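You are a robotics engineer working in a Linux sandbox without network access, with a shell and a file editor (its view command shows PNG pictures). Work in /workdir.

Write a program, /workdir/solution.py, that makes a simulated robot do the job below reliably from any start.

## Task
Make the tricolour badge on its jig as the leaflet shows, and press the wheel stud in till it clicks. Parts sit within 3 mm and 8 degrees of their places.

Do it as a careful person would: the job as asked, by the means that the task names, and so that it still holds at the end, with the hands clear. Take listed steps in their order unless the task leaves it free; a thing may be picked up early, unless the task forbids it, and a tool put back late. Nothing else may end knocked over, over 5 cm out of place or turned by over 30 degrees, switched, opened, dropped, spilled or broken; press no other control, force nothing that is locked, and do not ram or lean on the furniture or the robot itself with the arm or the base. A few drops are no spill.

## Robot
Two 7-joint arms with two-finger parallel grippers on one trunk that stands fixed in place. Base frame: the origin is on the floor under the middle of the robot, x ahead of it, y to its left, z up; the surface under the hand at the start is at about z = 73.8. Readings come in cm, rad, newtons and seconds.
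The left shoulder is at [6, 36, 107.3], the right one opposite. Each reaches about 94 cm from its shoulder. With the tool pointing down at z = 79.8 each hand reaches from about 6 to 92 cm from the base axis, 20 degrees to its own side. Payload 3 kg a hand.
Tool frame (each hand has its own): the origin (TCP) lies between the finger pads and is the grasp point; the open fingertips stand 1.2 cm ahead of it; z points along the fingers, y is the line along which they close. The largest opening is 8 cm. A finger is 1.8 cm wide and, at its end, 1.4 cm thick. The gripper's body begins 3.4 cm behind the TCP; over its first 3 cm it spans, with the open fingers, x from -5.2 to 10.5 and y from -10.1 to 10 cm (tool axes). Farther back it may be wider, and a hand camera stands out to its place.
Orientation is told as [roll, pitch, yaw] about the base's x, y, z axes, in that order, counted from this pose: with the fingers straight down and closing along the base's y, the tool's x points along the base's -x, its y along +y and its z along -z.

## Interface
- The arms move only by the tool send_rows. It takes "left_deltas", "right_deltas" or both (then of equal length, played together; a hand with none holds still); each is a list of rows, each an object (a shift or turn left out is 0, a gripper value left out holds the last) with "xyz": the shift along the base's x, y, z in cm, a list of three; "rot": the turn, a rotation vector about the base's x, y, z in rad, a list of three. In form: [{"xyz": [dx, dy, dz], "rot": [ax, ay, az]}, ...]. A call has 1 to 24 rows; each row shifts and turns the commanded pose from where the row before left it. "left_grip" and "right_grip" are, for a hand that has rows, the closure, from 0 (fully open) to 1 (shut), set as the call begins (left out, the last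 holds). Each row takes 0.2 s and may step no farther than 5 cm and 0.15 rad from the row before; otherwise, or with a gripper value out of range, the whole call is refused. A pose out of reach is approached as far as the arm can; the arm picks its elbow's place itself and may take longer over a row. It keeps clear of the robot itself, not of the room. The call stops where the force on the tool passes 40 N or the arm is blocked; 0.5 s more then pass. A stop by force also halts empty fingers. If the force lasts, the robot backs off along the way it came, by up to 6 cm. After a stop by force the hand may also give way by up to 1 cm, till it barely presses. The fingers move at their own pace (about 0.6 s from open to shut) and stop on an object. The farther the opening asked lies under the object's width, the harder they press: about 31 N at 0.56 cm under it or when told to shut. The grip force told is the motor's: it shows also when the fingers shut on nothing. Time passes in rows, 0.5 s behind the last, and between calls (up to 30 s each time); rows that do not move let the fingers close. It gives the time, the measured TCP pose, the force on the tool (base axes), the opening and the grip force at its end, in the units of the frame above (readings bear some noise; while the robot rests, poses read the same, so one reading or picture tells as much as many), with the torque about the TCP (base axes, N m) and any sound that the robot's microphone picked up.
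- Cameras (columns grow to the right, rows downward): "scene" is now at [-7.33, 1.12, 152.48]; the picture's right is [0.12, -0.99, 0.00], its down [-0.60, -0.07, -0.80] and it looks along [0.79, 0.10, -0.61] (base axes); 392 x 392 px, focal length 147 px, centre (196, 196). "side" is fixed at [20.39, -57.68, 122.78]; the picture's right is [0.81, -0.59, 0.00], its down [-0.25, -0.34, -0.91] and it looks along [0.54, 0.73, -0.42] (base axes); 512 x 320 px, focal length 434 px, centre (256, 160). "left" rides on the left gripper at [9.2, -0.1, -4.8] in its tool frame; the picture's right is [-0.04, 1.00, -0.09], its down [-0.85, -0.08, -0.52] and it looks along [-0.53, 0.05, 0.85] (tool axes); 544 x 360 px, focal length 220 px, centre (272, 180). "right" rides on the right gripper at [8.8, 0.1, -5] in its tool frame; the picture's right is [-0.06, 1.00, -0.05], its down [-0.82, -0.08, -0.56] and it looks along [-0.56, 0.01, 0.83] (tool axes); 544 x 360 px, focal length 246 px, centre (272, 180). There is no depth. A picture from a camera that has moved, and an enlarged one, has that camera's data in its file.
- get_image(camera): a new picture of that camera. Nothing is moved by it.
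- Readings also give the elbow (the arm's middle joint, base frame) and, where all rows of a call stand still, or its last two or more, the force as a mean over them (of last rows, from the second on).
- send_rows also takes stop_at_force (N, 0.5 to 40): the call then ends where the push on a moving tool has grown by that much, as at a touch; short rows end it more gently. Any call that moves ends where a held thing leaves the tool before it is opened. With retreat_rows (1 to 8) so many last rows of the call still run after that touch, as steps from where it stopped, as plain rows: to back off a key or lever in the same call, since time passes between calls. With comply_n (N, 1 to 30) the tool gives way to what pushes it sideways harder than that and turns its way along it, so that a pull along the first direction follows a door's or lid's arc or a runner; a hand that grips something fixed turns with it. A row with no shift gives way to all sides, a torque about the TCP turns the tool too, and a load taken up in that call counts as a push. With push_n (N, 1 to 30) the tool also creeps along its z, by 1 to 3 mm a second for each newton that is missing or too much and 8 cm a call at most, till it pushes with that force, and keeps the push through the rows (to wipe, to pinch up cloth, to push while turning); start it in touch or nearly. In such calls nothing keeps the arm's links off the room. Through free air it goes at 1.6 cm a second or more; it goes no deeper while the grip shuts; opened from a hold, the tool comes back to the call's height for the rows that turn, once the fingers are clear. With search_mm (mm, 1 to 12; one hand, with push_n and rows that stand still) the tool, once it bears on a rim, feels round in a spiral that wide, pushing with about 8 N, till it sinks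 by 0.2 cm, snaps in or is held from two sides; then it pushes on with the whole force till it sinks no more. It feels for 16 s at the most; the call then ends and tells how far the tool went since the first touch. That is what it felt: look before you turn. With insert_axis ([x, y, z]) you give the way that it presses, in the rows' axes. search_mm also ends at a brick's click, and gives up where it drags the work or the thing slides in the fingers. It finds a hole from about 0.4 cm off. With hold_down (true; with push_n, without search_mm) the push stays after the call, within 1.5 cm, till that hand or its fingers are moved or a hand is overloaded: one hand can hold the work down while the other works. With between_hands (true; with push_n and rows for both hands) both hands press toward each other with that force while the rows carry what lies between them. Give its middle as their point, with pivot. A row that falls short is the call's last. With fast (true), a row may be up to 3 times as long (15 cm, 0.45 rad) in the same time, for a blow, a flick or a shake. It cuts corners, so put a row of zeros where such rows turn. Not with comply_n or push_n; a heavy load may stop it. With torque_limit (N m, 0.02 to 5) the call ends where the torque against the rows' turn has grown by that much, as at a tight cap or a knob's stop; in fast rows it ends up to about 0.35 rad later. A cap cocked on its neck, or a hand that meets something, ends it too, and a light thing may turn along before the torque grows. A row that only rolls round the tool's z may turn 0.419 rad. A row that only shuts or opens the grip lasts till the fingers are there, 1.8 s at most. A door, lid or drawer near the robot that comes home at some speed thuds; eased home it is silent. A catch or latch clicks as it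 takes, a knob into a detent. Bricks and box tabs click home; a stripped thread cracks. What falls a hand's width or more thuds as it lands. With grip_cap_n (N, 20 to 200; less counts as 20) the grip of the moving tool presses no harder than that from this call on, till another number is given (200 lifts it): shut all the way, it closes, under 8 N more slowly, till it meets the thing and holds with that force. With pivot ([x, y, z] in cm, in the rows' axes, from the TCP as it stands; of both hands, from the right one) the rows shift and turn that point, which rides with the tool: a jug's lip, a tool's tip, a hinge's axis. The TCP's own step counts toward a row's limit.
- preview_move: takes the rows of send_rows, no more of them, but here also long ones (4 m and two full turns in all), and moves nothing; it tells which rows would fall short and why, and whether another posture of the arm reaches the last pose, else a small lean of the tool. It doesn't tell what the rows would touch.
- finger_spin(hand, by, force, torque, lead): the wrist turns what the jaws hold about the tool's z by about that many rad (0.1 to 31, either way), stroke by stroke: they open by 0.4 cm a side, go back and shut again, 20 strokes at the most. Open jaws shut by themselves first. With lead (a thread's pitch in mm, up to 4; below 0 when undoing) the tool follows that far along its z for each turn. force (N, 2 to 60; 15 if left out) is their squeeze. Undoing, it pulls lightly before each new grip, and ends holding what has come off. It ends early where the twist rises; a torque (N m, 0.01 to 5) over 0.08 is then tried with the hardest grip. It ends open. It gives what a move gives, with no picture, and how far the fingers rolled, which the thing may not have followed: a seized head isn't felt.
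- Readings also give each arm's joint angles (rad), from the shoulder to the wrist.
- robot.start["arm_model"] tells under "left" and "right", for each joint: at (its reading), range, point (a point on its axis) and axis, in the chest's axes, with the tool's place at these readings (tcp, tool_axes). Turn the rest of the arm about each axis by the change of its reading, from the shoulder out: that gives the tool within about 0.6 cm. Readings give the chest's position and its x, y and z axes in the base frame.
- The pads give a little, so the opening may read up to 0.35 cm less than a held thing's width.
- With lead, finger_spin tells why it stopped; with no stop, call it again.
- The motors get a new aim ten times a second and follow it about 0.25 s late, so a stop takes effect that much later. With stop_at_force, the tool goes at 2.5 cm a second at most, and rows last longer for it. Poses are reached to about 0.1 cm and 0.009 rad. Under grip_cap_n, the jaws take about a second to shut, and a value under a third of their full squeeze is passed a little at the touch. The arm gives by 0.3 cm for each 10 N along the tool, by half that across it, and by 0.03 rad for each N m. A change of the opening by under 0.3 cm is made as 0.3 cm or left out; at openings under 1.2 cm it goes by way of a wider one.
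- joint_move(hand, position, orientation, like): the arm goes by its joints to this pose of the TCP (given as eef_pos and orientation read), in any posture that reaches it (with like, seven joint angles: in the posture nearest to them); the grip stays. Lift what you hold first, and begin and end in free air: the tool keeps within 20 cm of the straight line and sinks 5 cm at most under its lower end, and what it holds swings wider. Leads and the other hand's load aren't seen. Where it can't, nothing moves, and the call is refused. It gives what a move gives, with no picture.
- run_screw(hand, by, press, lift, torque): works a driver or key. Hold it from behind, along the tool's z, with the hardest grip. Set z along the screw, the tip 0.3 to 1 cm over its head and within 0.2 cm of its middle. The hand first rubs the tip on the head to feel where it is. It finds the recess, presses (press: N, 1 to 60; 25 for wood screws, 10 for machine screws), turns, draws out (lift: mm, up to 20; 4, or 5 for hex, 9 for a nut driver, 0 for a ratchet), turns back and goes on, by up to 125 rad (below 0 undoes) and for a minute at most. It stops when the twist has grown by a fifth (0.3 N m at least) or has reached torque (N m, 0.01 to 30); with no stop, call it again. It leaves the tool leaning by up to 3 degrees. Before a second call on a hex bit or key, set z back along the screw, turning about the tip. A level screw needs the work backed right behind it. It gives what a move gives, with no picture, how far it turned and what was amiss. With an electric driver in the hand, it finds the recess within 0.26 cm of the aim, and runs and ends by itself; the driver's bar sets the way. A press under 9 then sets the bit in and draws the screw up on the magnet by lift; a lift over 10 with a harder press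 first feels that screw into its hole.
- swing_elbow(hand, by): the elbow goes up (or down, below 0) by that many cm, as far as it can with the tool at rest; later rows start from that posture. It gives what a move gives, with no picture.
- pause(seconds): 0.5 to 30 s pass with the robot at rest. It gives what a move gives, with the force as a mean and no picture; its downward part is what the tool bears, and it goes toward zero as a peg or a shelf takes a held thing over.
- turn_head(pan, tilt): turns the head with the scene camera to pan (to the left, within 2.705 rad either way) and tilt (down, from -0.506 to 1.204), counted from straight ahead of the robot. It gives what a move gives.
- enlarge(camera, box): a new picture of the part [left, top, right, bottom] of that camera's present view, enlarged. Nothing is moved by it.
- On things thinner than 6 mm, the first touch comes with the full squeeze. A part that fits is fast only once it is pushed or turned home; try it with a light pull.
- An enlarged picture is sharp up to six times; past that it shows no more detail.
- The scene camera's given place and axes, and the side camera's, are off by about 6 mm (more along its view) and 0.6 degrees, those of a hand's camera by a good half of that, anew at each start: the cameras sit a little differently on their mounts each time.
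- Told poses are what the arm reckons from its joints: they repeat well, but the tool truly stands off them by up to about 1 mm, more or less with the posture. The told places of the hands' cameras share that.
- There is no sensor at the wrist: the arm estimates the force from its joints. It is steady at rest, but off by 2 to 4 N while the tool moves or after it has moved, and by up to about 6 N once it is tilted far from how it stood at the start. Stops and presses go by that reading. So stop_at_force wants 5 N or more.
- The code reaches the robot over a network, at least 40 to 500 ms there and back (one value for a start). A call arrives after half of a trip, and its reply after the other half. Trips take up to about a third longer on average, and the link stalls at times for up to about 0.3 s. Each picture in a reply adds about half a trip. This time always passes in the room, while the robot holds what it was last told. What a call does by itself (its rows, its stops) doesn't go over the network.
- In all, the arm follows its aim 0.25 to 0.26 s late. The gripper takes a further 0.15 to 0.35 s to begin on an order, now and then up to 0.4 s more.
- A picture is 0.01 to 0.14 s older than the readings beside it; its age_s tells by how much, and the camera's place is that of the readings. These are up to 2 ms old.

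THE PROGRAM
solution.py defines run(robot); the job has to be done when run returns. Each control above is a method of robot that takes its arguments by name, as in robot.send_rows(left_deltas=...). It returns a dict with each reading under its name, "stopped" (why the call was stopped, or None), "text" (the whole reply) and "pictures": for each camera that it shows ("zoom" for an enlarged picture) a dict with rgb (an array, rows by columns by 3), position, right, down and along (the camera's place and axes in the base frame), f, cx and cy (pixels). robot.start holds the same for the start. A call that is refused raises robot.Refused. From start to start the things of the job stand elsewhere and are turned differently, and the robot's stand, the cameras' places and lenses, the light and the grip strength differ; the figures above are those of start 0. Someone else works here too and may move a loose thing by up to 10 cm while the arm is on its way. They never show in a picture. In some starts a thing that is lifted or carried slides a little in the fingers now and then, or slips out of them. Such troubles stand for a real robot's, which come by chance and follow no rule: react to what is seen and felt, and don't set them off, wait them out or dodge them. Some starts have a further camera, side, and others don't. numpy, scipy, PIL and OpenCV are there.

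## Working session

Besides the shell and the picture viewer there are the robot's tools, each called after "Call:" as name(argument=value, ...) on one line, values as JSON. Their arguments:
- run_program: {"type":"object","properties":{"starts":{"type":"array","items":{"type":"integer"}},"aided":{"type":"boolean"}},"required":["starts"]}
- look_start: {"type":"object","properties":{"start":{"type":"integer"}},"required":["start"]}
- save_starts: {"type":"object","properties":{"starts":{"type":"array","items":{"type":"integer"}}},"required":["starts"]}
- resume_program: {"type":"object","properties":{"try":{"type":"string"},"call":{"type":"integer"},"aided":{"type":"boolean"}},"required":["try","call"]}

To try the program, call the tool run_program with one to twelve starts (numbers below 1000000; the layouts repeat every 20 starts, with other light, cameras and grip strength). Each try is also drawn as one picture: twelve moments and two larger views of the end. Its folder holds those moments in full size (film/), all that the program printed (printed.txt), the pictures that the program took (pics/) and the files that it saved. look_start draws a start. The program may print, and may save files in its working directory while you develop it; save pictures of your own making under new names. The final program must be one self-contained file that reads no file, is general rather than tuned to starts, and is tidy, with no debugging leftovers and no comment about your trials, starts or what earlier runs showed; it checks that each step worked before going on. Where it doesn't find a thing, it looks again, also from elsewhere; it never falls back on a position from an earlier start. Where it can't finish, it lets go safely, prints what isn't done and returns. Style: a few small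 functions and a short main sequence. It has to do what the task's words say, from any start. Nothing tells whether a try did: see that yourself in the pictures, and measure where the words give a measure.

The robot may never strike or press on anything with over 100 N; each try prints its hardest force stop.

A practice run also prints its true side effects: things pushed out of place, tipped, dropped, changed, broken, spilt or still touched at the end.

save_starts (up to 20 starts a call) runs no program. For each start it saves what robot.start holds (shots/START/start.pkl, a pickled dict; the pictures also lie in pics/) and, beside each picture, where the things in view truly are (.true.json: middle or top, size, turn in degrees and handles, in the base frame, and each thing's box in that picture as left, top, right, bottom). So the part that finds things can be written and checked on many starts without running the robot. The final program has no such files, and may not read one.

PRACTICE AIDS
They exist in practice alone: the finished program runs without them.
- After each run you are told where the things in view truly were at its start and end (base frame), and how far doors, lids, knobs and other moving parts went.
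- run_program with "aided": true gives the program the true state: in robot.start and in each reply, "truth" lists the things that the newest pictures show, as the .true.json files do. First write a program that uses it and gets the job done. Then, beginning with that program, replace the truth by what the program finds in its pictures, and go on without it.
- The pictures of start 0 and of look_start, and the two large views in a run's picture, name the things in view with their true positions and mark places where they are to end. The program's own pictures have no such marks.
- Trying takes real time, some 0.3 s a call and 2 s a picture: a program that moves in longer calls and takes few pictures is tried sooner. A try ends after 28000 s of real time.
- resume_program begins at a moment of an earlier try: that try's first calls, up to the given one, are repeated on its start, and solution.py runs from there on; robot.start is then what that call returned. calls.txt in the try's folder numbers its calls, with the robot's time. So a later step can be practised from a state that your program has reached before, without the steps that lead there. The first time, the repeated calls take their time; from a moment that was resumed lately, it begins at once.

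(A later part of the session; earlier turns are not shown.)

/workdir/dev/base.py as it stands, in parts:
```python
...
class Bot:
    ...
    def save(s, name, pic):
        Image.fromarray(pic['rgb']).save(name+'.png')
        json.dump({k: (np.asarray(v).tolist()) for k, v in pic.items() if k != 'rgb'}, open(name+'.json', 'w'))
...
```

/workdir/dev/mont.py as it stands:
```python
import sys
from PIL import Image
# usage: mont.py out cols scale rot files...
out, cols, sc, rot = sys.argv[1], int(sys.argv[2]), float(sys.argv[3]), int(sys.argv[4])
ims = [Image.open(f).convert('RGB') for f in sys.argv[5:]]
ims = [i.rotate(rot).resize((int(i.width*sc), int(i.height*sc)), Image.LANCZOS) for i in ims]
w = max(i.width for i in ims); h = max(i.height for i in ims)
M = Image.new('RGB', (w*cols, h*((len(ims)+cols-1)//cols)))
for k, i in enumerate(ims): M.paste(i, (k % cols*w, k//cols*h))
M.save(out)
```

```bash
cd /workdir/runs/004_start2; head -n 75 printed.txt | cut -c1-900; M="python3 ../../dev/mont.py"; $M /tmp/a.png 4 0.9 180 $(for n in fan large small tail back; do echo ${n}_side.png ${n}_side2.png ${n}_under1.png ${n}_under2.png; done); $M /tmp/b.png 5 0.7 180  $(for k in open shut held; do for n in fan large small tail back; do echo ${n}_$k.png; done; done)
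```

```text
right 0 [71.81, -2.34, 92.22] [0.379, 0.759, 0.129, 1.33, -0.101, 1.059, 0.524]
right 1 [64.5, -2.07, 90.33] [0.712, 0.485, -0.209, 2.0, -0.592, 0.276, 1.089]
right 2 [67.78, -2.64, 101.45] [0.408, 0.531, 0.11, 1.466, -0.059, 1.15, 0.531]
right 3 [72.88, -1.45, 92.15] [0.33, 0.82, 0.216, 1.237, -0.175, 1.101, -0.248]
right 4 [73.02, -0.3, 92.09] [0.269, 0.867, 0.342, 1.187, -0.29, 1.131, -0.979]
right 5 [69.3, 3.77, 93.33] [0.374, 0.771, 0.346, 1.34, -0.616, 1.08, -1.475]
right 6 [63.74, 1.45, 94.06] [0.244, 0.475, 0.377, 1.899, -0.929, 0.553, -1.803]
right 7 [72.5, 4.1, 91.61] [0.555, 1.239, 0.204, 0.476, -0.452, 1.592, -0.997]
right 8 [71.73, -2.23, 92.06] [0.438, 0.757, 0.051, 1.332, -0.042, 1.056, 0.496]
right 9 [72.98, -3.94, 91.76] [0.401, 0.846, 0.007, 1.171, 0.183, 1.222, 1.031]
right 10 [71.21, -5.56, 91.41] [0.4, 0.682, -0.03, 1.496, 0.393, 0.967, 1.45]
base t 34.5 [60.04, -19.95, 90.06] [0.002, -0.002, 0.003] F [0.0, 1.6, -0.1] gap 7.99 0.1 None
[0.02, 0, 0] t 35.8 [60.04, -19.94, 90.05] [0.002, 0.0, 0.0] F [-0.5, 1.4, 0.0] gap 7.99 0.0 None
[0.02, 0, 0] t 36.8 [60.04, -19.94, 90.05] [0.002, 0.0, 0.0] F [-0.5, 1.4, -0.1] gap 7.99 0.1 None
[0.02, 0, 0] t 37.7 [60.04, -19.94, 90.05] [0.002, 0.0, 0.0] F [-0.5, 1.3, 0.0] gap 7.99 0.1 None
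[0.02, 0, 0] t 38.6 [60.16, -19.96, 90.05] [0.002, 0.0, 0.0] F [-1.0, 1.0, 0.3] gap 7.99 0.0 None
[0.02, 0, 0] t 39.5 [60.16, -19.95, 90.05] [0.002, 0.0, 0.0] F [-0.9, 1.0, 0.3] gap 7.99 0.1 None
[-0.02, 0, 0] t 40.5 [60.16, -19.95, 90.05] [0.002, 0.0, 0.0] F [-0.9, 0.9, 0.3] gap 7.99 0.1 None
[-0.02, 0, 0] t 41.4 [60.16, -19.95, 90.05] [0.002, 0.0, 0.0] F [-0.9, 1.0, 0.2] gap 7.99 0.0 None
[-0.02, 0, 0] t 42.3 [60.06, -19.94, 90.04] [0.002, 0.0, 0.0] F [-0.8, 1.1, 0.2] gap 7.99 0.1 None
[-0.02, 0, 0] t 43.2 [60.06, -19.94, 90.04] [0.002, 0.0, 0.0] F [-0.9, 1.1, 0.2] gap 7.99 0.1 None
[-0.02, 0, 0] t 44.1 [60.06, -19.94, 90.04] [0.002, 0.0, 0.0] F [-1.0, 1.1, 0.2] gap 7.99 0.1 None
[0, 0.03, 0] t 45.0 [60.06, -19.95, 90.04] [0.002, 0.0, 0.0] F [-0.9, 1.1, 0.2] gap 7.99 0.1 None
[0, 0.03, 0] t 46.0 [60.03, -19.85, 90.05] [0.002, 0.0, 0.0] F [-1.2, 0.8, 0.5] gap 7.99 0.1 None
[0, 0.03, 0] t 46.9 [60.03, -19.86, 90.04] [0.002, 0.0, 0.0] F [-1.2, 0.8, 0.6] gap 7.99 0.0 None
[0, 0.03, 0] t 47.8 [60.03, -19.86, 90.04] [0.002, 0.0, 0.0] F [-1.2, 0.8, 0.6] gap 7.99 0.1 None
[0, -0.03, 0] t 48.7 [60.03, -19.85, 90.04] [0.002, 0.0, 0.0] F [-1.2, 0.8, 0.5] gap 7.99 0.0 None
[0, -0.03, 0] t 49.6 [60.03, -19.86, 90.04] [0.002, 0.0, 0.0] F [-1.2, 0.8, 0.5] gap 7.99 0.1 None
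[0, -0.03, 0] t 50.6 [60.05, -19.96, 90.05] [0.002, 0.0, 0.0] F [-1.2, 0.8, 0.2] gap 7.99 0.0 None
[0, -0.03, 0] t 51.5 [60.04, -19.95, 90.06] [0.002, 0.0, 0.0] F [-1.2, 0.9, 0.3] gap 7.99 0.0 None
[0, 0, -0.03] t 52.4 [60.04, -19.95, 90.05] [0.002, 0.0, 0.0] F [-1.3, 0.9, 0.3] gap 7.99 0.0 None
[0, 0, -0.03] t 53.3 [60.04, -19.96, 89.93] [0.002, 0.0, 0.0] F [-0.8, 0.5, 0.0] gap 7.99 0.0 None
[0, 0, -0.03] t 54.2 [60.04, -19.96, 89.93] [0.002, 0.0, 0.0] F [-0.9, 0.5, 0.0] gap 7.99 0.0 None
[0, 0, -0.03] t 55.1 [60.04, -19.96, 89.93] [0.002, 0.0, 0.0] F [-0.9, 0.6, 0.0] gap 7.99 0.2 None
[0, 0, -1] t 56.0 [60.07, -19.95, 88.92] [0.002, 0.0, 0.0] F [-1.2, 0.1, -0.7] gap 7.99 0.2 None
[0, 0, 0] t 57.0 [60.07, -19.95, 88.93] [0.002, 0.0, 0.0] F [-1.0, 0.0, -0.8] gap 7.99 0.1 None
[0, 0, 1] t 57.9 [60.06, -19.98, 89.92] [0.002, 0.0, 0.0] F [0.2, -0.6, -0.8] gap 7.99 0.1 None
[0, 0, 0] t 58.8 [60.06, -19.98, 89.91] [0.002, 0.0, 0.0] F [0.3, -0.5, -0.6] gap 7.99 0.0 None
{'stopped': None, 'text': 'right hand would fall short: row 1 (row 1: the arm is stretched; short by 5.3 cm and 0.0 rad; no clear posture reaches the last pose from here)', 'right hand would fall short': 'row 1 (row 1: the arm is stretched; short by 5.3 cm and 0.0 rad; no clear posture reaches the last pose from here)', 'truth': [{'name': 'badge back', 'centre': [83.3, 26.1, 75.0], 'size': [5.4, 6.7, 1.9], 'yaw': -84.0, 'tilt': 5, 'foot_top_z': [73.8, 76.1]}, {'name': 'badge tail', 'centre': [67.1, 11.9, 75.8], 'size': [2.0, 10.5, 0.3], 'yaw': 97.0, 'tilt': 0, 'foot_top_z': [75.7, 76.0]}, {'name': 'badge tail', 'centre': [67.0, 21.8, 75.8], 'size': [2.0, 10.5, 0.3], 'yaw': -92.0, 'tilt': 0, 'foot_top_z': [75.7, 76.0]}, {'name': 'badge tail', 'centre': [67.0, 16.8, 75.8], 'size': [2.0, 10.5, 0.3], 'yaw': -81.0,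 'tilt': 0, 'foot_top_z': [75.7, 76.0]}, {'name': 'pleated fan', 'centre': [66.
{'stopped': None, 'text': 'every row is in reach', 'every row is in reach': '', 'truth': [{'name': 'badge back', 'centre': [83.3, 26.1, 75.0], 'size': [5.4, 6.7, 1.9], 'yaw': -84.0, 'tilt': 5, 'foot_top_z': [73.8, 76.1]}, {'name': 'badge tail', 'centre': [67.1, 11.9, 75.8], 'size': [2.0, 10.5, 0.3], 'yaw': 97.0, 'tilt': 0, 'foot_top_z': [75.7, 76.0]}, {'name': 'badge tail', 'centre': [67.0, 21.8, 75.8], 'size': [2.0, 10.5, 0.3], 'yaw': -92.0, 'tilt': 0, 'foot_top_z': [75.7, 76.0]}, {'name': 'badge tail', 'centre': [67.0, 16.8, 75.8], 'size': [2.0, 10.5, 0.3], 'yaw': -81.0, 'tilt': 0, 'foot_top_z': [75.7, 76.0]}, {'name': 'pleated fan', 'centre': [66.6, -15.8, 76.0], 'size': [6.8, 3.2, 0.7], 'yaw': -96.0, 'tilt': 0, 'foot_top_z': [75.7, 76.4]}, {'name': 'pleated fan', 'centre': [73.4, -16.5, 76.0], 'size': [6.8, 3.2, 0.7], 'yaw': -96.0, 'tilt': 0, 'foot_top_z': [75.7, 76.4]}, {'name': 'pl
left 0 [72.41, -0.14, 92.71] [0.401, 0.824, 0.147, 1.206, -0.12, 1.121, 0.555]
left 1 [64.74, -0.37, 91.05] [0.705, 0.503, -0.164, 1.937, -0.59, 0.335, 1.103]
left 2 [68.5, -0.06, 102.01] [0.424, 0.595, 0.133, 1.353, -0.077, 1.192, 0.555]
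left 3 [72.28, -0.93, 92.68] [0.36, 0.845, 0.232, 1.183, -0.201, 1.136, -0.199]
left 4 [71.79, -1.38, 92.63] [0.281, 0.857, 0.363, 1.194, -0.3, 1.145, -0.946]
left 5 [67.84, -4.39, 93.76] [0.367, 0.74, 0.374, 1.388, -0.628, 1.079, -1.449]
left 6 [62.82, -1.39, 94.32] [0.227, 0.454, 0.401, 1.927, -0.941, 0.555, -1.785]
left 7 [71.24, -5.79, 91.96] [0.581, 1.227, 0.199, 0.49, -0.442, 1.599, -0.974]
left 8 [72.18, -0.37, 92.57] [0.466, 0.82, 0.052, 1.208, -0.037, 1.121, 0.515]
left 9 [74.24, 2.09, 92.16] [0.415, 0.937, 0.009, 0.998, 0.176, 1.299, 1.07]
left 10 [72.67, 4.69, 91.76] [0.4, 0.735, -0.028, 1.396, 0.375, 1.009, 1.471]
base t 95.9 [60.01, 19.95, 90.0] [0.002, 0.004, 0.0] F [-0.3, -1.3, -0.4] gap 7.99 0.1 None
fan at t 103.0 [66.56, -15.81, 76.96] [-0.005, -0.005, 1.466] F [0.6, 0.7, -0.9] gap 5.0 0.0 None
fan shut t 105.8 [66.55, -15.82, 76.91] [-0.005, 0.003, 1.466] F [-0.3, -0.6, -0.5] gap 2.96 20.5 None
fan shut t 107.1 [66.55, -15.82, 76.91] [-0.005, 0.003, 1.466] F [-0.2, -0.7, -0.4] gap 2.92 20.0 None
fan up t 109.4 [66.58, -15.79, 85.02] [0.001, 0.003, 1.466] F [0.1, 0.2, -0.3] gap 2.92 19.9 None
fan shown t 111.6 [52.0, -8.06, 104.91] [0.002, -0.006, 1.567] F [0.1, -0.5, -1.0] gap 2.92 19.9 None
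fan down t 135.3 [66.54, -15.84, 76.89] [0.002, -0.003, 1.47] F [0.0, 0.0, -0.5] gap 2.92 19.3 None
fan open t 136.7 [66.54, -15.84, 76.9] [0.004, -0.003, 1.47] F [0.1, 0.0, -0.4] gap 5.03 0.0 None
large at t 142.6 [62.19, -29.27, 76.43] [-0.007, -0.004, 0.004] F [0.4, -0.7, -0.2] gap 7.51 0.0 None
large shut t 145.6 [62.19, -29.26, 76.45] [-0.007, -0.004, 0.004] F [0.5, -0.7, -0.3] gap 5.41 18.6 None
large shut t 146.9 [62.19, -29.26, 76.45] [-0.007, -0.004, 0.004] F [0.5, -0.7, -0.2] gap 5.41 18.9 None
large up t 148.8 [62.11, -29.27, 84.4] [0.002, 0.003, 0.005] F [0.0, -0.2, -1.6] gap 5.41 18.8 None
large shown t 151.9 [52.12, -8.09, 105.1] [0.004, 0.002, 1.564] F [-1.2, 0.0, -1.4] gap 5.41 18.5 None
large down t 176.5 [62.25, -29.27, 76.45] [-0.002, 0.002, 0.007] F [-0.5, 0.5, 3.3] gap 5.41 18.8 None
large open t 177.7 [62.22, -29.29, 76.33] [-0.002, 0.002, 0.007] F [0.4, 0.0, 0.6] gap 7.51 0.0 None
small at t 183.0 [73.83, -26.09, 77.01] [0.002, -0.002, -0.002] F [0.5, -0.9, 0.3] gap 5.51 0.0 None
small shut t 185.5 [73.82, -26.11, 76.98] [0.002, -0.002, -0.002] F [0.5, -0.8, 0.1] gap 3.64 19.5 None
small shut t 186.8 [73.82, -26.11, 76.98] [0.002, -0.002, -0.002] F [0.4, -0.8, 0.0] gap 3.64 20.0 None
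small up t 189.5 [73.98, -26.13, 84.79] [0.002, -0.002, -0.002] F [-0.1, 0.8, -0.9] gap 3.64 19.3 None
small shown t 192.7 [51.93, -7.96, 105.0] [-0.009, 0.003, 1.574] F [1.8, 0.2, -1.5] gap 3.64 19.7 None
stopped stopped in row 2 (right hand): the force on the tool changed by as much as was asked; the commanded pose now lies on the row's line, as far along as the tool got
small down t 216.3 [73.91, -26.25, 77.42] [0.003, 0.002, -0.002] F [-0.3, 0.5, -0.2] gap 3.64 19.4 stopped in row 2 (right hand): the force on the tool changed by as much as was asked; the commanded pose now lies on the row's line, as far along as the tool got
small open t 217.6 [73.91, -26.25, 77.42] [0.003, 0.002, -0.002] F [0.2, 0.1, -0.7] gap 5.54 0.1 None
tail at t 226.5 [67.08, 16.85, 76.59] [0.0, 0.0, 0.162] F [-0.9, -0.3, 0.1] gap 3.43 0.1 None
```

View /tmp/a.png

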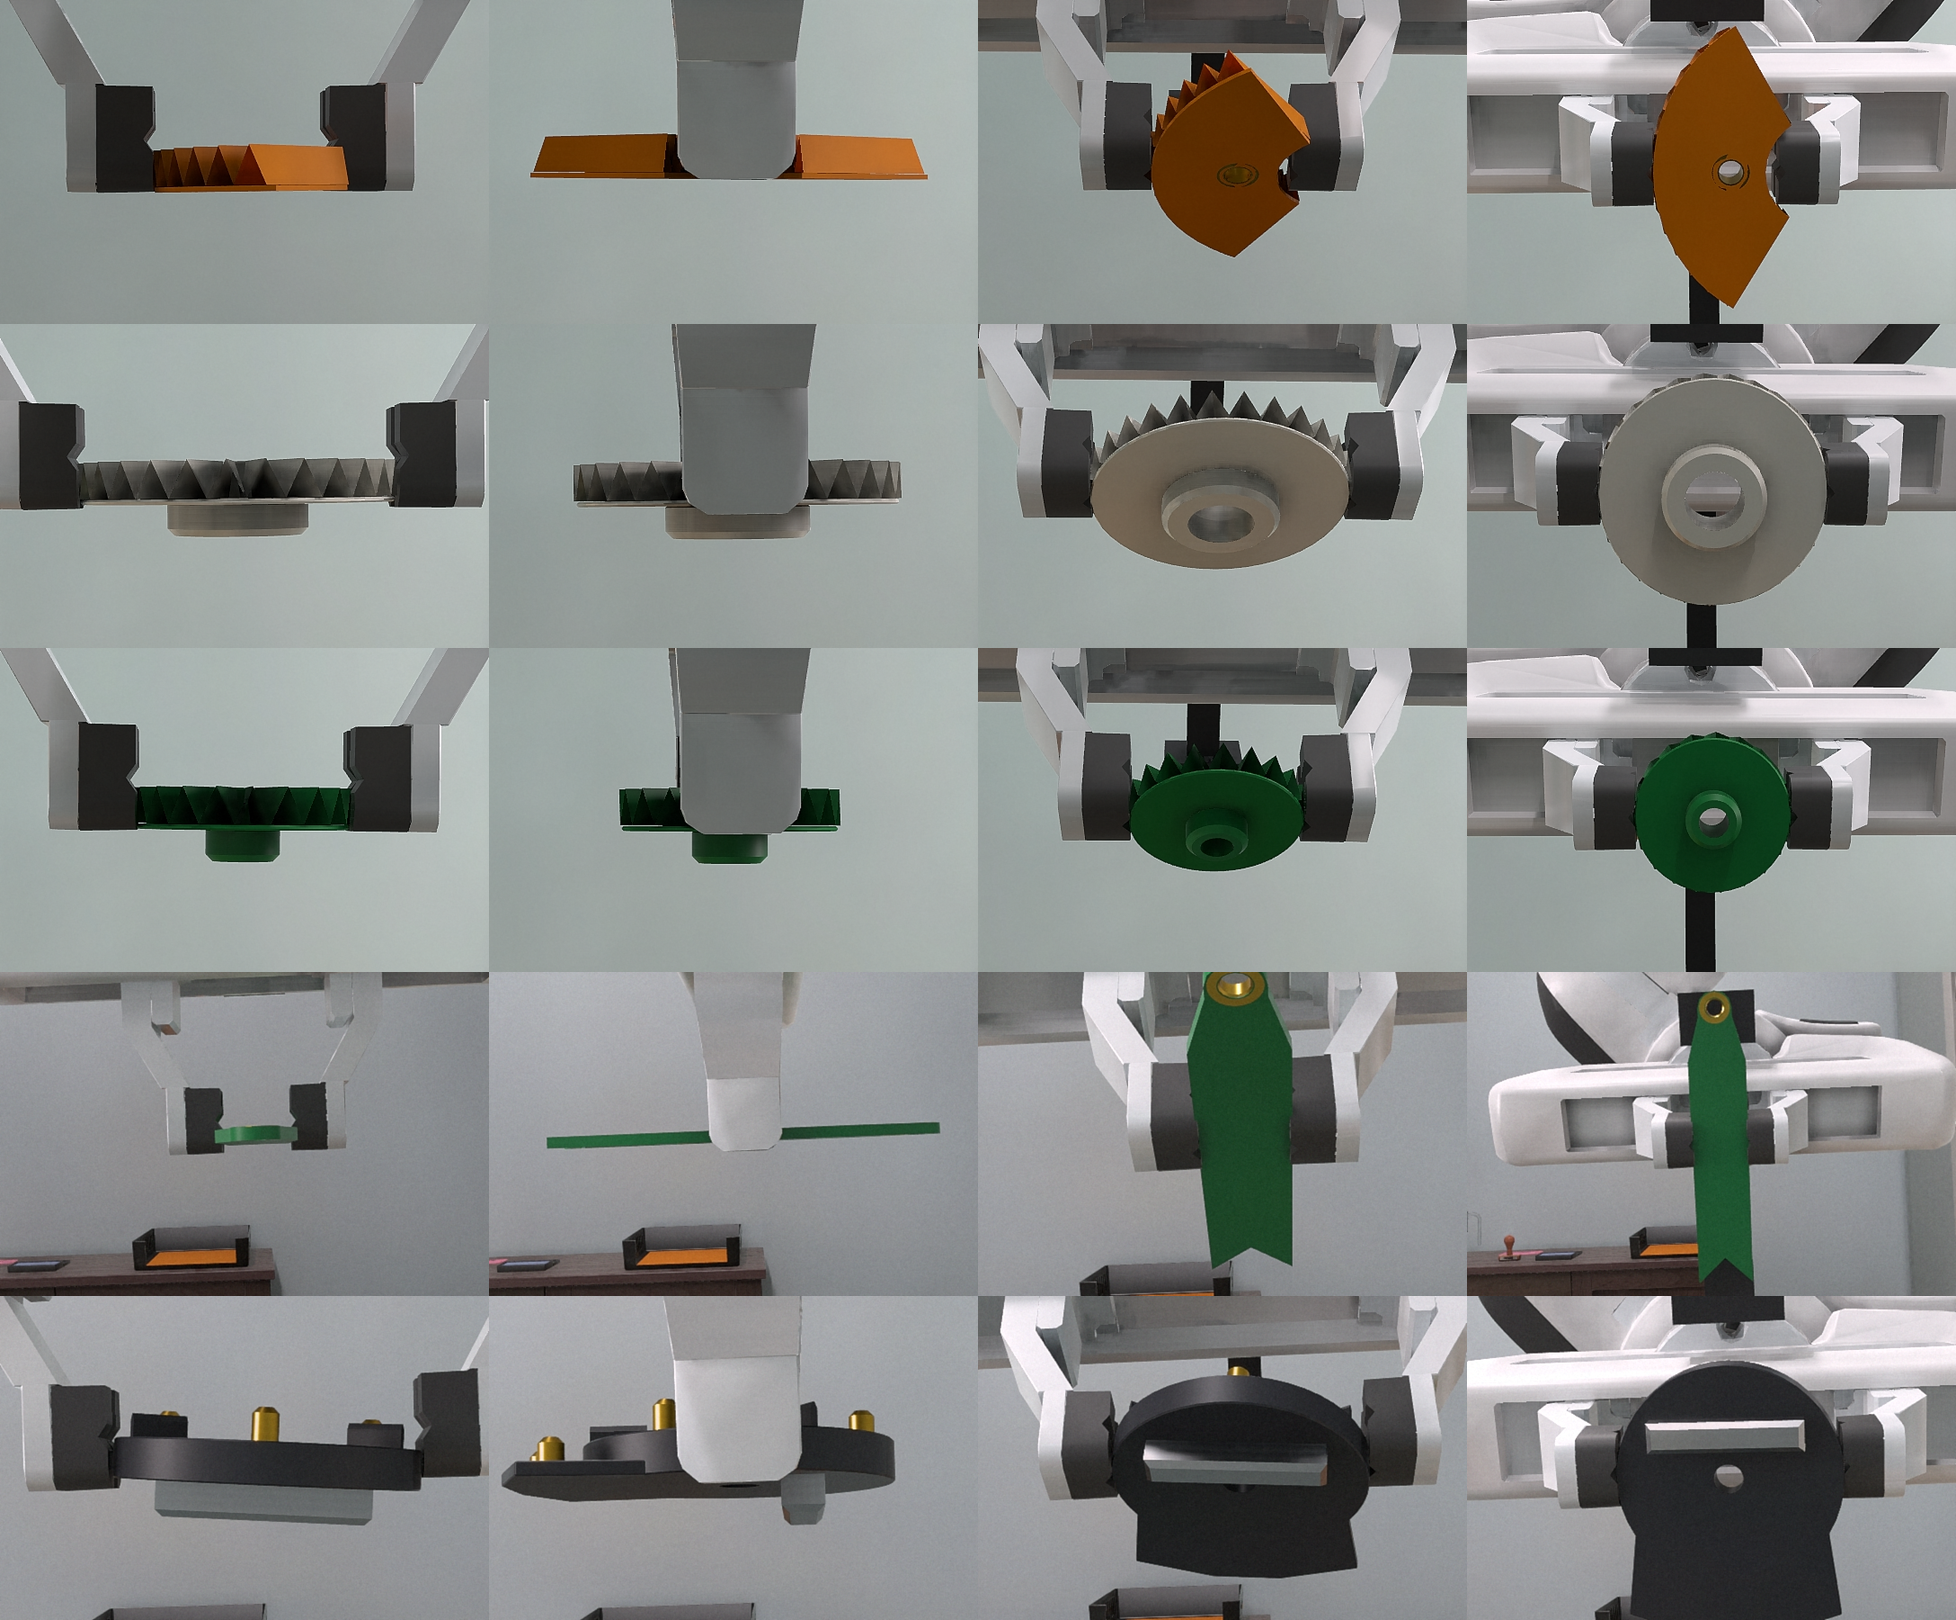

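View /tmp/b.png

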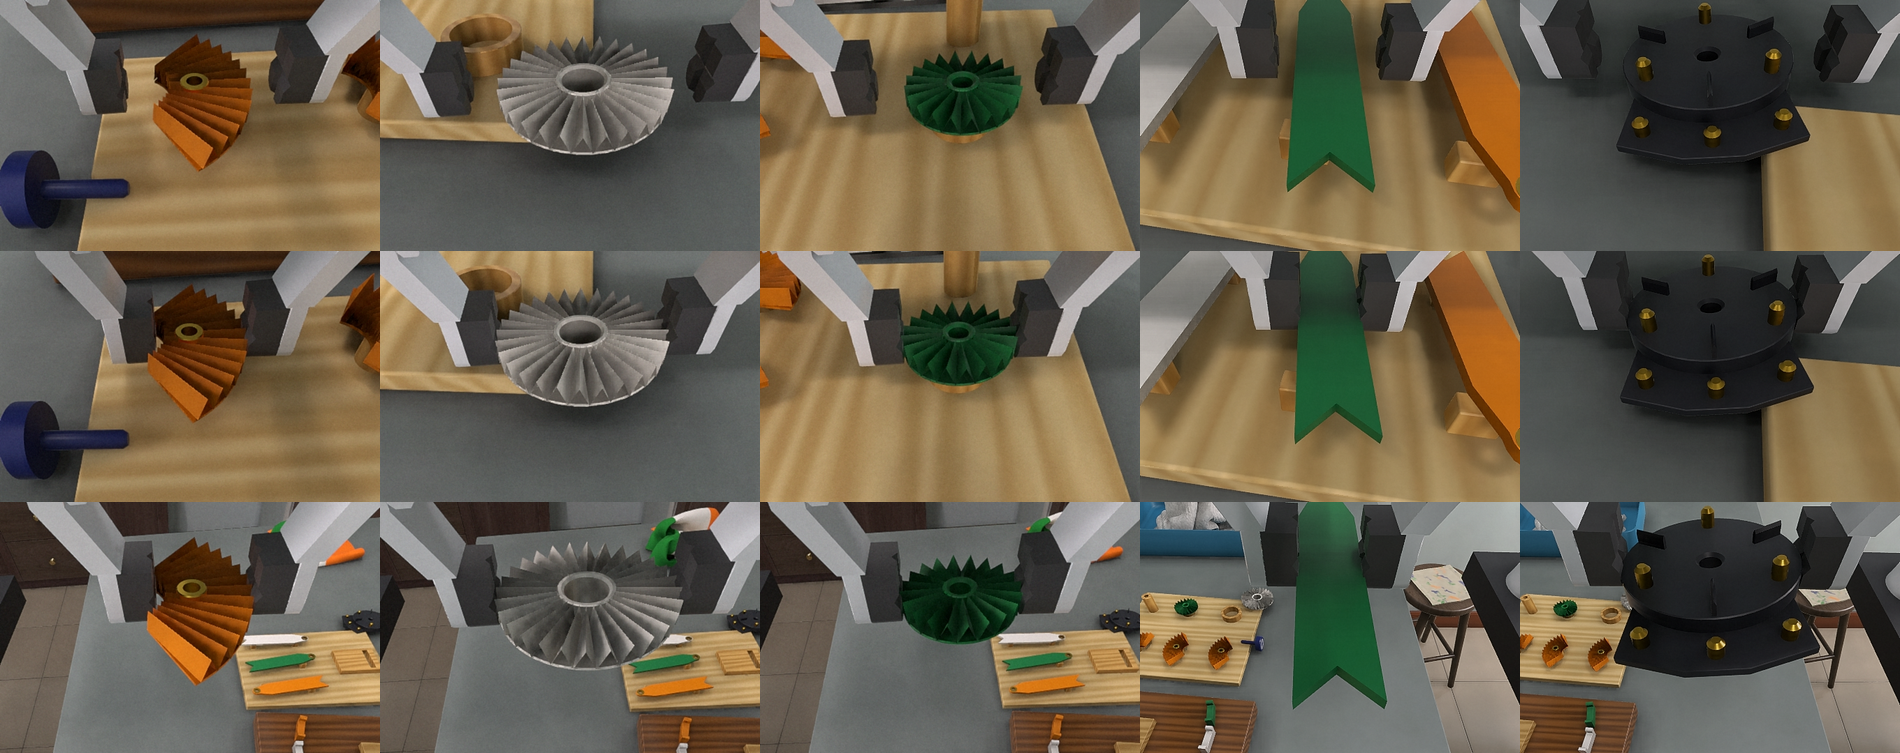

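```bash
cd /workdir; cat > dev/io_.py <<'EOF'
import json, numpy as np
from PIL import Image
def load(n):
    n = n[:-4] if n.endswith('.png') else n
    p = {k: (np.array(v) if isinstance(v, list) else v) for k, v in json.load(open(n+'.json')).items()}
    p['rgb'] = np.array(Image.open(n+'.png').convert('RGB')); return p
EOF
cat > dev/ba.py <<'EOF'
import sys, glob, cv2, numpy as np
sys.path.insert(0, 'dev')
from io_ import load
from scipy.optimize import least_squares
from scipy.spatial.transform import Rotation as Rot
print(cv2.__version__)
for h in ('right', 'left'):
    ps = [load(f) for f in sorted(glob.glob(f'runs/004_start2/cal_{h}_*.png'))]
    sift = cv2.SIFT_create(contrastThreshold=0.015)
    F = [sift.detectAndCompute(cv2.cvtColor(p['rgb'], cv2.COLOR_RGB2GRAY), None) for p in ps]
    M = []
    for i in range(len(ps)):
        for j in range(i):
            for a, b in cv2.BFMatcher().knnMatch(F[i][1], F[j][1], k=2):
                if a.distance < .75*b.distance: M.append([i, j, *F[i][0][a.queryIdx].pt, *F[j][0][a.trainIdx].pt])
    M = np.array(M)
    Rs = np.array([np.array([p['right'], p['down'], p['along']]).T for p in ps]); ts = np.array([p['position'] for p in ps]); K = np.array([[p['f'], p['cx'], p['cy']] for p in ps])
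    def rays(x, i, uv):
        i = i.astype(int); q = (uv + .25 - K[i, 1:])/K[i, :1]
        q = q*(1 + x[6] + x[7]*(q**2).sum(1, keepdims=True))
        d = Rot.from_rotvec(x[3:6]).apply(np.c_[q, np.ones(len(q))])
        return ts[i] + Rs[i] @ x[:3], np.einsum('nij,nj->ni', Rs[i], d)
    def res(x, M):
        x = np.r_[x, 0, 0]
        o1, d1 = rays(x, M[:, 0], M[:, 2:4]); o2, d2 = rays(x, M[:, 1], M[:, 4:6])
        n = np.cross(d1, d2); n /= np.linalg.norm(n, axis=1, keepdims=True)
        return ((o1-o2)*n).sum(1)
    M = M[np.abs(res(np.zeros(6), M)) < 1]
    for n in (6, 7, 8):
        s = least_squares(res, np.zeros(n), args=(M,), loss='cauchy', f_scale=.03)
        print(h, len(M), np.round(s.x, 4), 'median', np.median(np.abs(s.fun)), 'sd', np.round(np.sqrt(np.diag(np.linalg.inv(s.jac.T@s.jac)))*.03, 4))
EOF
python3 dev/ba.py; cd runs/004_start2;  python3 ../../dev/mont.py /tmp/a.png 4 0.9 180 cal_right*.png own_right.png
```

```text
4.12.0
right 2910 [ 3.579e-01  9.070e-02  3.579e-01 -3.000e-04  4.900e-03 -3.800e-03] median 0.04145719763017899 sd [0.0036 0.0111 0.0533 0.0003 0.0003 0.001 ]
right 2910 [ 0.3514  0.0862  0.361   0.001   0.0052 -0.0047 -0.0082] median 0.04164553363491863 sd [0.0049 0.0111 0.0521 0.0005 0.0003 0.001  0.0025]
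right 2910 [ 0.3632  0.085   0.2209  0.0038  0.0046 -0.0055 -0.0255 -0.0173] median 0.042133313448934256 sd [0.0066 0.0109 0.0587 0.0009 0.0004 0.0012 0.0044 0.0039]
left 2374 [ 0.0855 -0.0838  0.4608 -0.0009 -0.0019 -0.0054] median 0.033366939906326 sd [0.0071 0.0124 0.0652 0.0004 0.0005 0.0011]
left 2374 [ 8.360e-02 -8.360e-02  4.512e-01 -3.000e-04 -1.700e-03 -5.600e-03
 -3.500e-03] median 0.03387570546028499 sd [0.0072 0.0125 0.0668 0.0006 0.0005 0.0011 0.0029]
left 2374 [ 0.0727 -0.0831  0.4238  0.0034 -0.0017 -0.0035 -0.0211 -0.0197] median 0.033458044613791066 sd [0.0073 0.012  0.0652 0.0009 0.0005 0.0014 0.0044 0.004 ]
```

View /tmp/a.png

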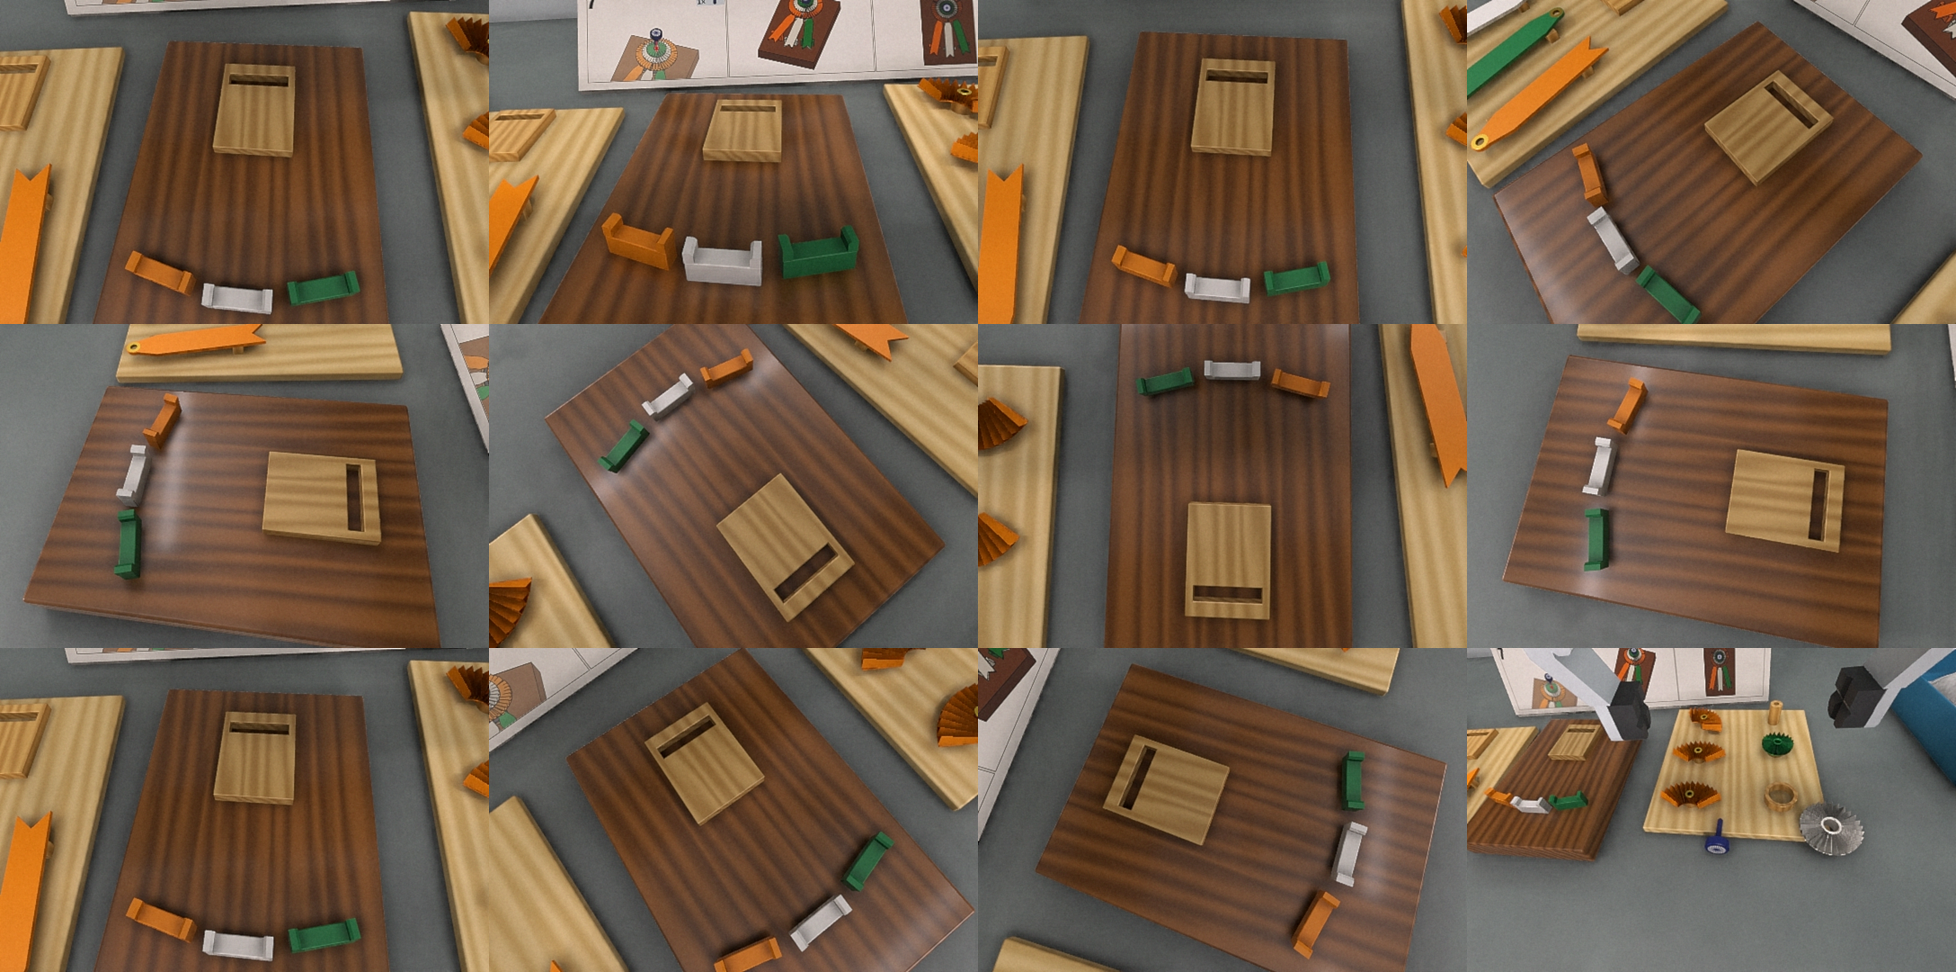

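```bash
cd /workdir; cat > dev/ortho.py <<'EOF'
import sys, cv2, numpy as np
sys.path.insert(0, '/workdir/dev')
from io_ import load
from scipy.spatial.transform import Rotation as Rot
from PIL import Image
X = dict(right=[0.358,0.09,0.36,-0.0003,0.0049,-0.0038], left=[0.0855,-0.084,0.46,-0.0009,-0.0019,-0.0054])
def ortho(f, h, c, yaw, wx, wy, s):
    p = load(f); R = np.array([p['right'], p['down'], p['along']]).T; t = p['position'] + R @ X[h][:3]; R = R @ Rot.from_rotvec(X[h][3:]).as_matrix()
    xs = (wx[1] - np.arange(int((wx[1]-wx[0])*s))/s); ys = (wy[1] - np.arange(int((wy[1]-wy[0])*s))/s)
    G = np.stack(np.broadcast_arrays(xs[:, None], ys[None], 0), -1) @ Rot.from_euler('z', yaw, degrees=True).as_matrix().T + c
    q = (G - t) @ R
    u = (q[..., :2]/q[..., 2:]*p['f'] + [p['cx']-.5, p['cy']-.5]).astype('f4')
    im = cv2.remap(p['rgb'], u[..., 0], u[..., 1], cv2.INTER_CUBIC)
    im = (255*(im/255.)**.7).astype('u1'); o = im.copy()
    for x in range(int(np.ceil(wx[0])), int(wx[1])+1):
        r = int((wx[1]-x)*s); cv2.line(o, (0, r), (9999, r), (0, 255, 255), 1); cv2.putText(im, str(x), (2, r), 0, .45, (255, 255, 0))
    for y in range(int(np.ceil(wy[0])), int(wy[1])+1):
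        r = int((wy[1]-y)*s); cv2.line(o, (r, 0), (r, 9999), (0, 255, 255), 1); cv2.putText(im, str(y), (r, 12), 0, .45, (255, 255, 0))
    return cv2.addWeighted(im, .75, o, .25, 0)
def mont(ims, out, cols):
    rows = [ims[i:i+cols] for i in range(0, len(ims), cols)]
    W = max(sum(i.shape[1] for i in r) for r in rows); H = sum(max(i.shape[0] for i in r) for r in rows)
    M = np.zeros((H, W, 3), 'u1'); y = 0
    for r in rows:
        x = 0
        for i in r: M[y:y+i.shape[0], x:x+i.shape[1]] = i; x += i.shape[1]
        y += max(i.shape[0] for i in r)
    Image.fromarray(M).save(out)
if __name__ == '__main__':
    d = 'runs/003_start2/'; e = 'runs/004_start2/'; g = 'runs/002_start2/'
    mont([ortho(e+'cal_right_07', 'right', [70.7,-.5,77.1], -6, (-10.5,10.5), (-7.5,7.5), 40), ortho(g+'rosette_board_z', 'right', [73,-21.3,75.7], -6, (-11,11), (-10,10), 40), ortho(g+'tail_board_z', 'left', [71.7,16.9,75.7], -1, (-11,11), (-8,8), 35),
      ortho(d+'fan_0', 'right', [66.6,-15.8,75.8], -6, (-3,3), (-4,4), 80), ortho(d+'back_0', 'left', [84.1,26.2,75.4], 6, (-4.5,3.5), (-3.5,3.5), 80), ortho(d+'tail_0', 'left', [67,16.8,76], 9, (-5.5,5.5), (-2,2), 70), ortho(d+'large_0', 'right', [62.2,-29.3,76], 0, (-3,3), (-3,3), 80)], '/tmp/a.png', 3)
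EOF
python3 dev/ortho.py
```

```text
(no output)
```

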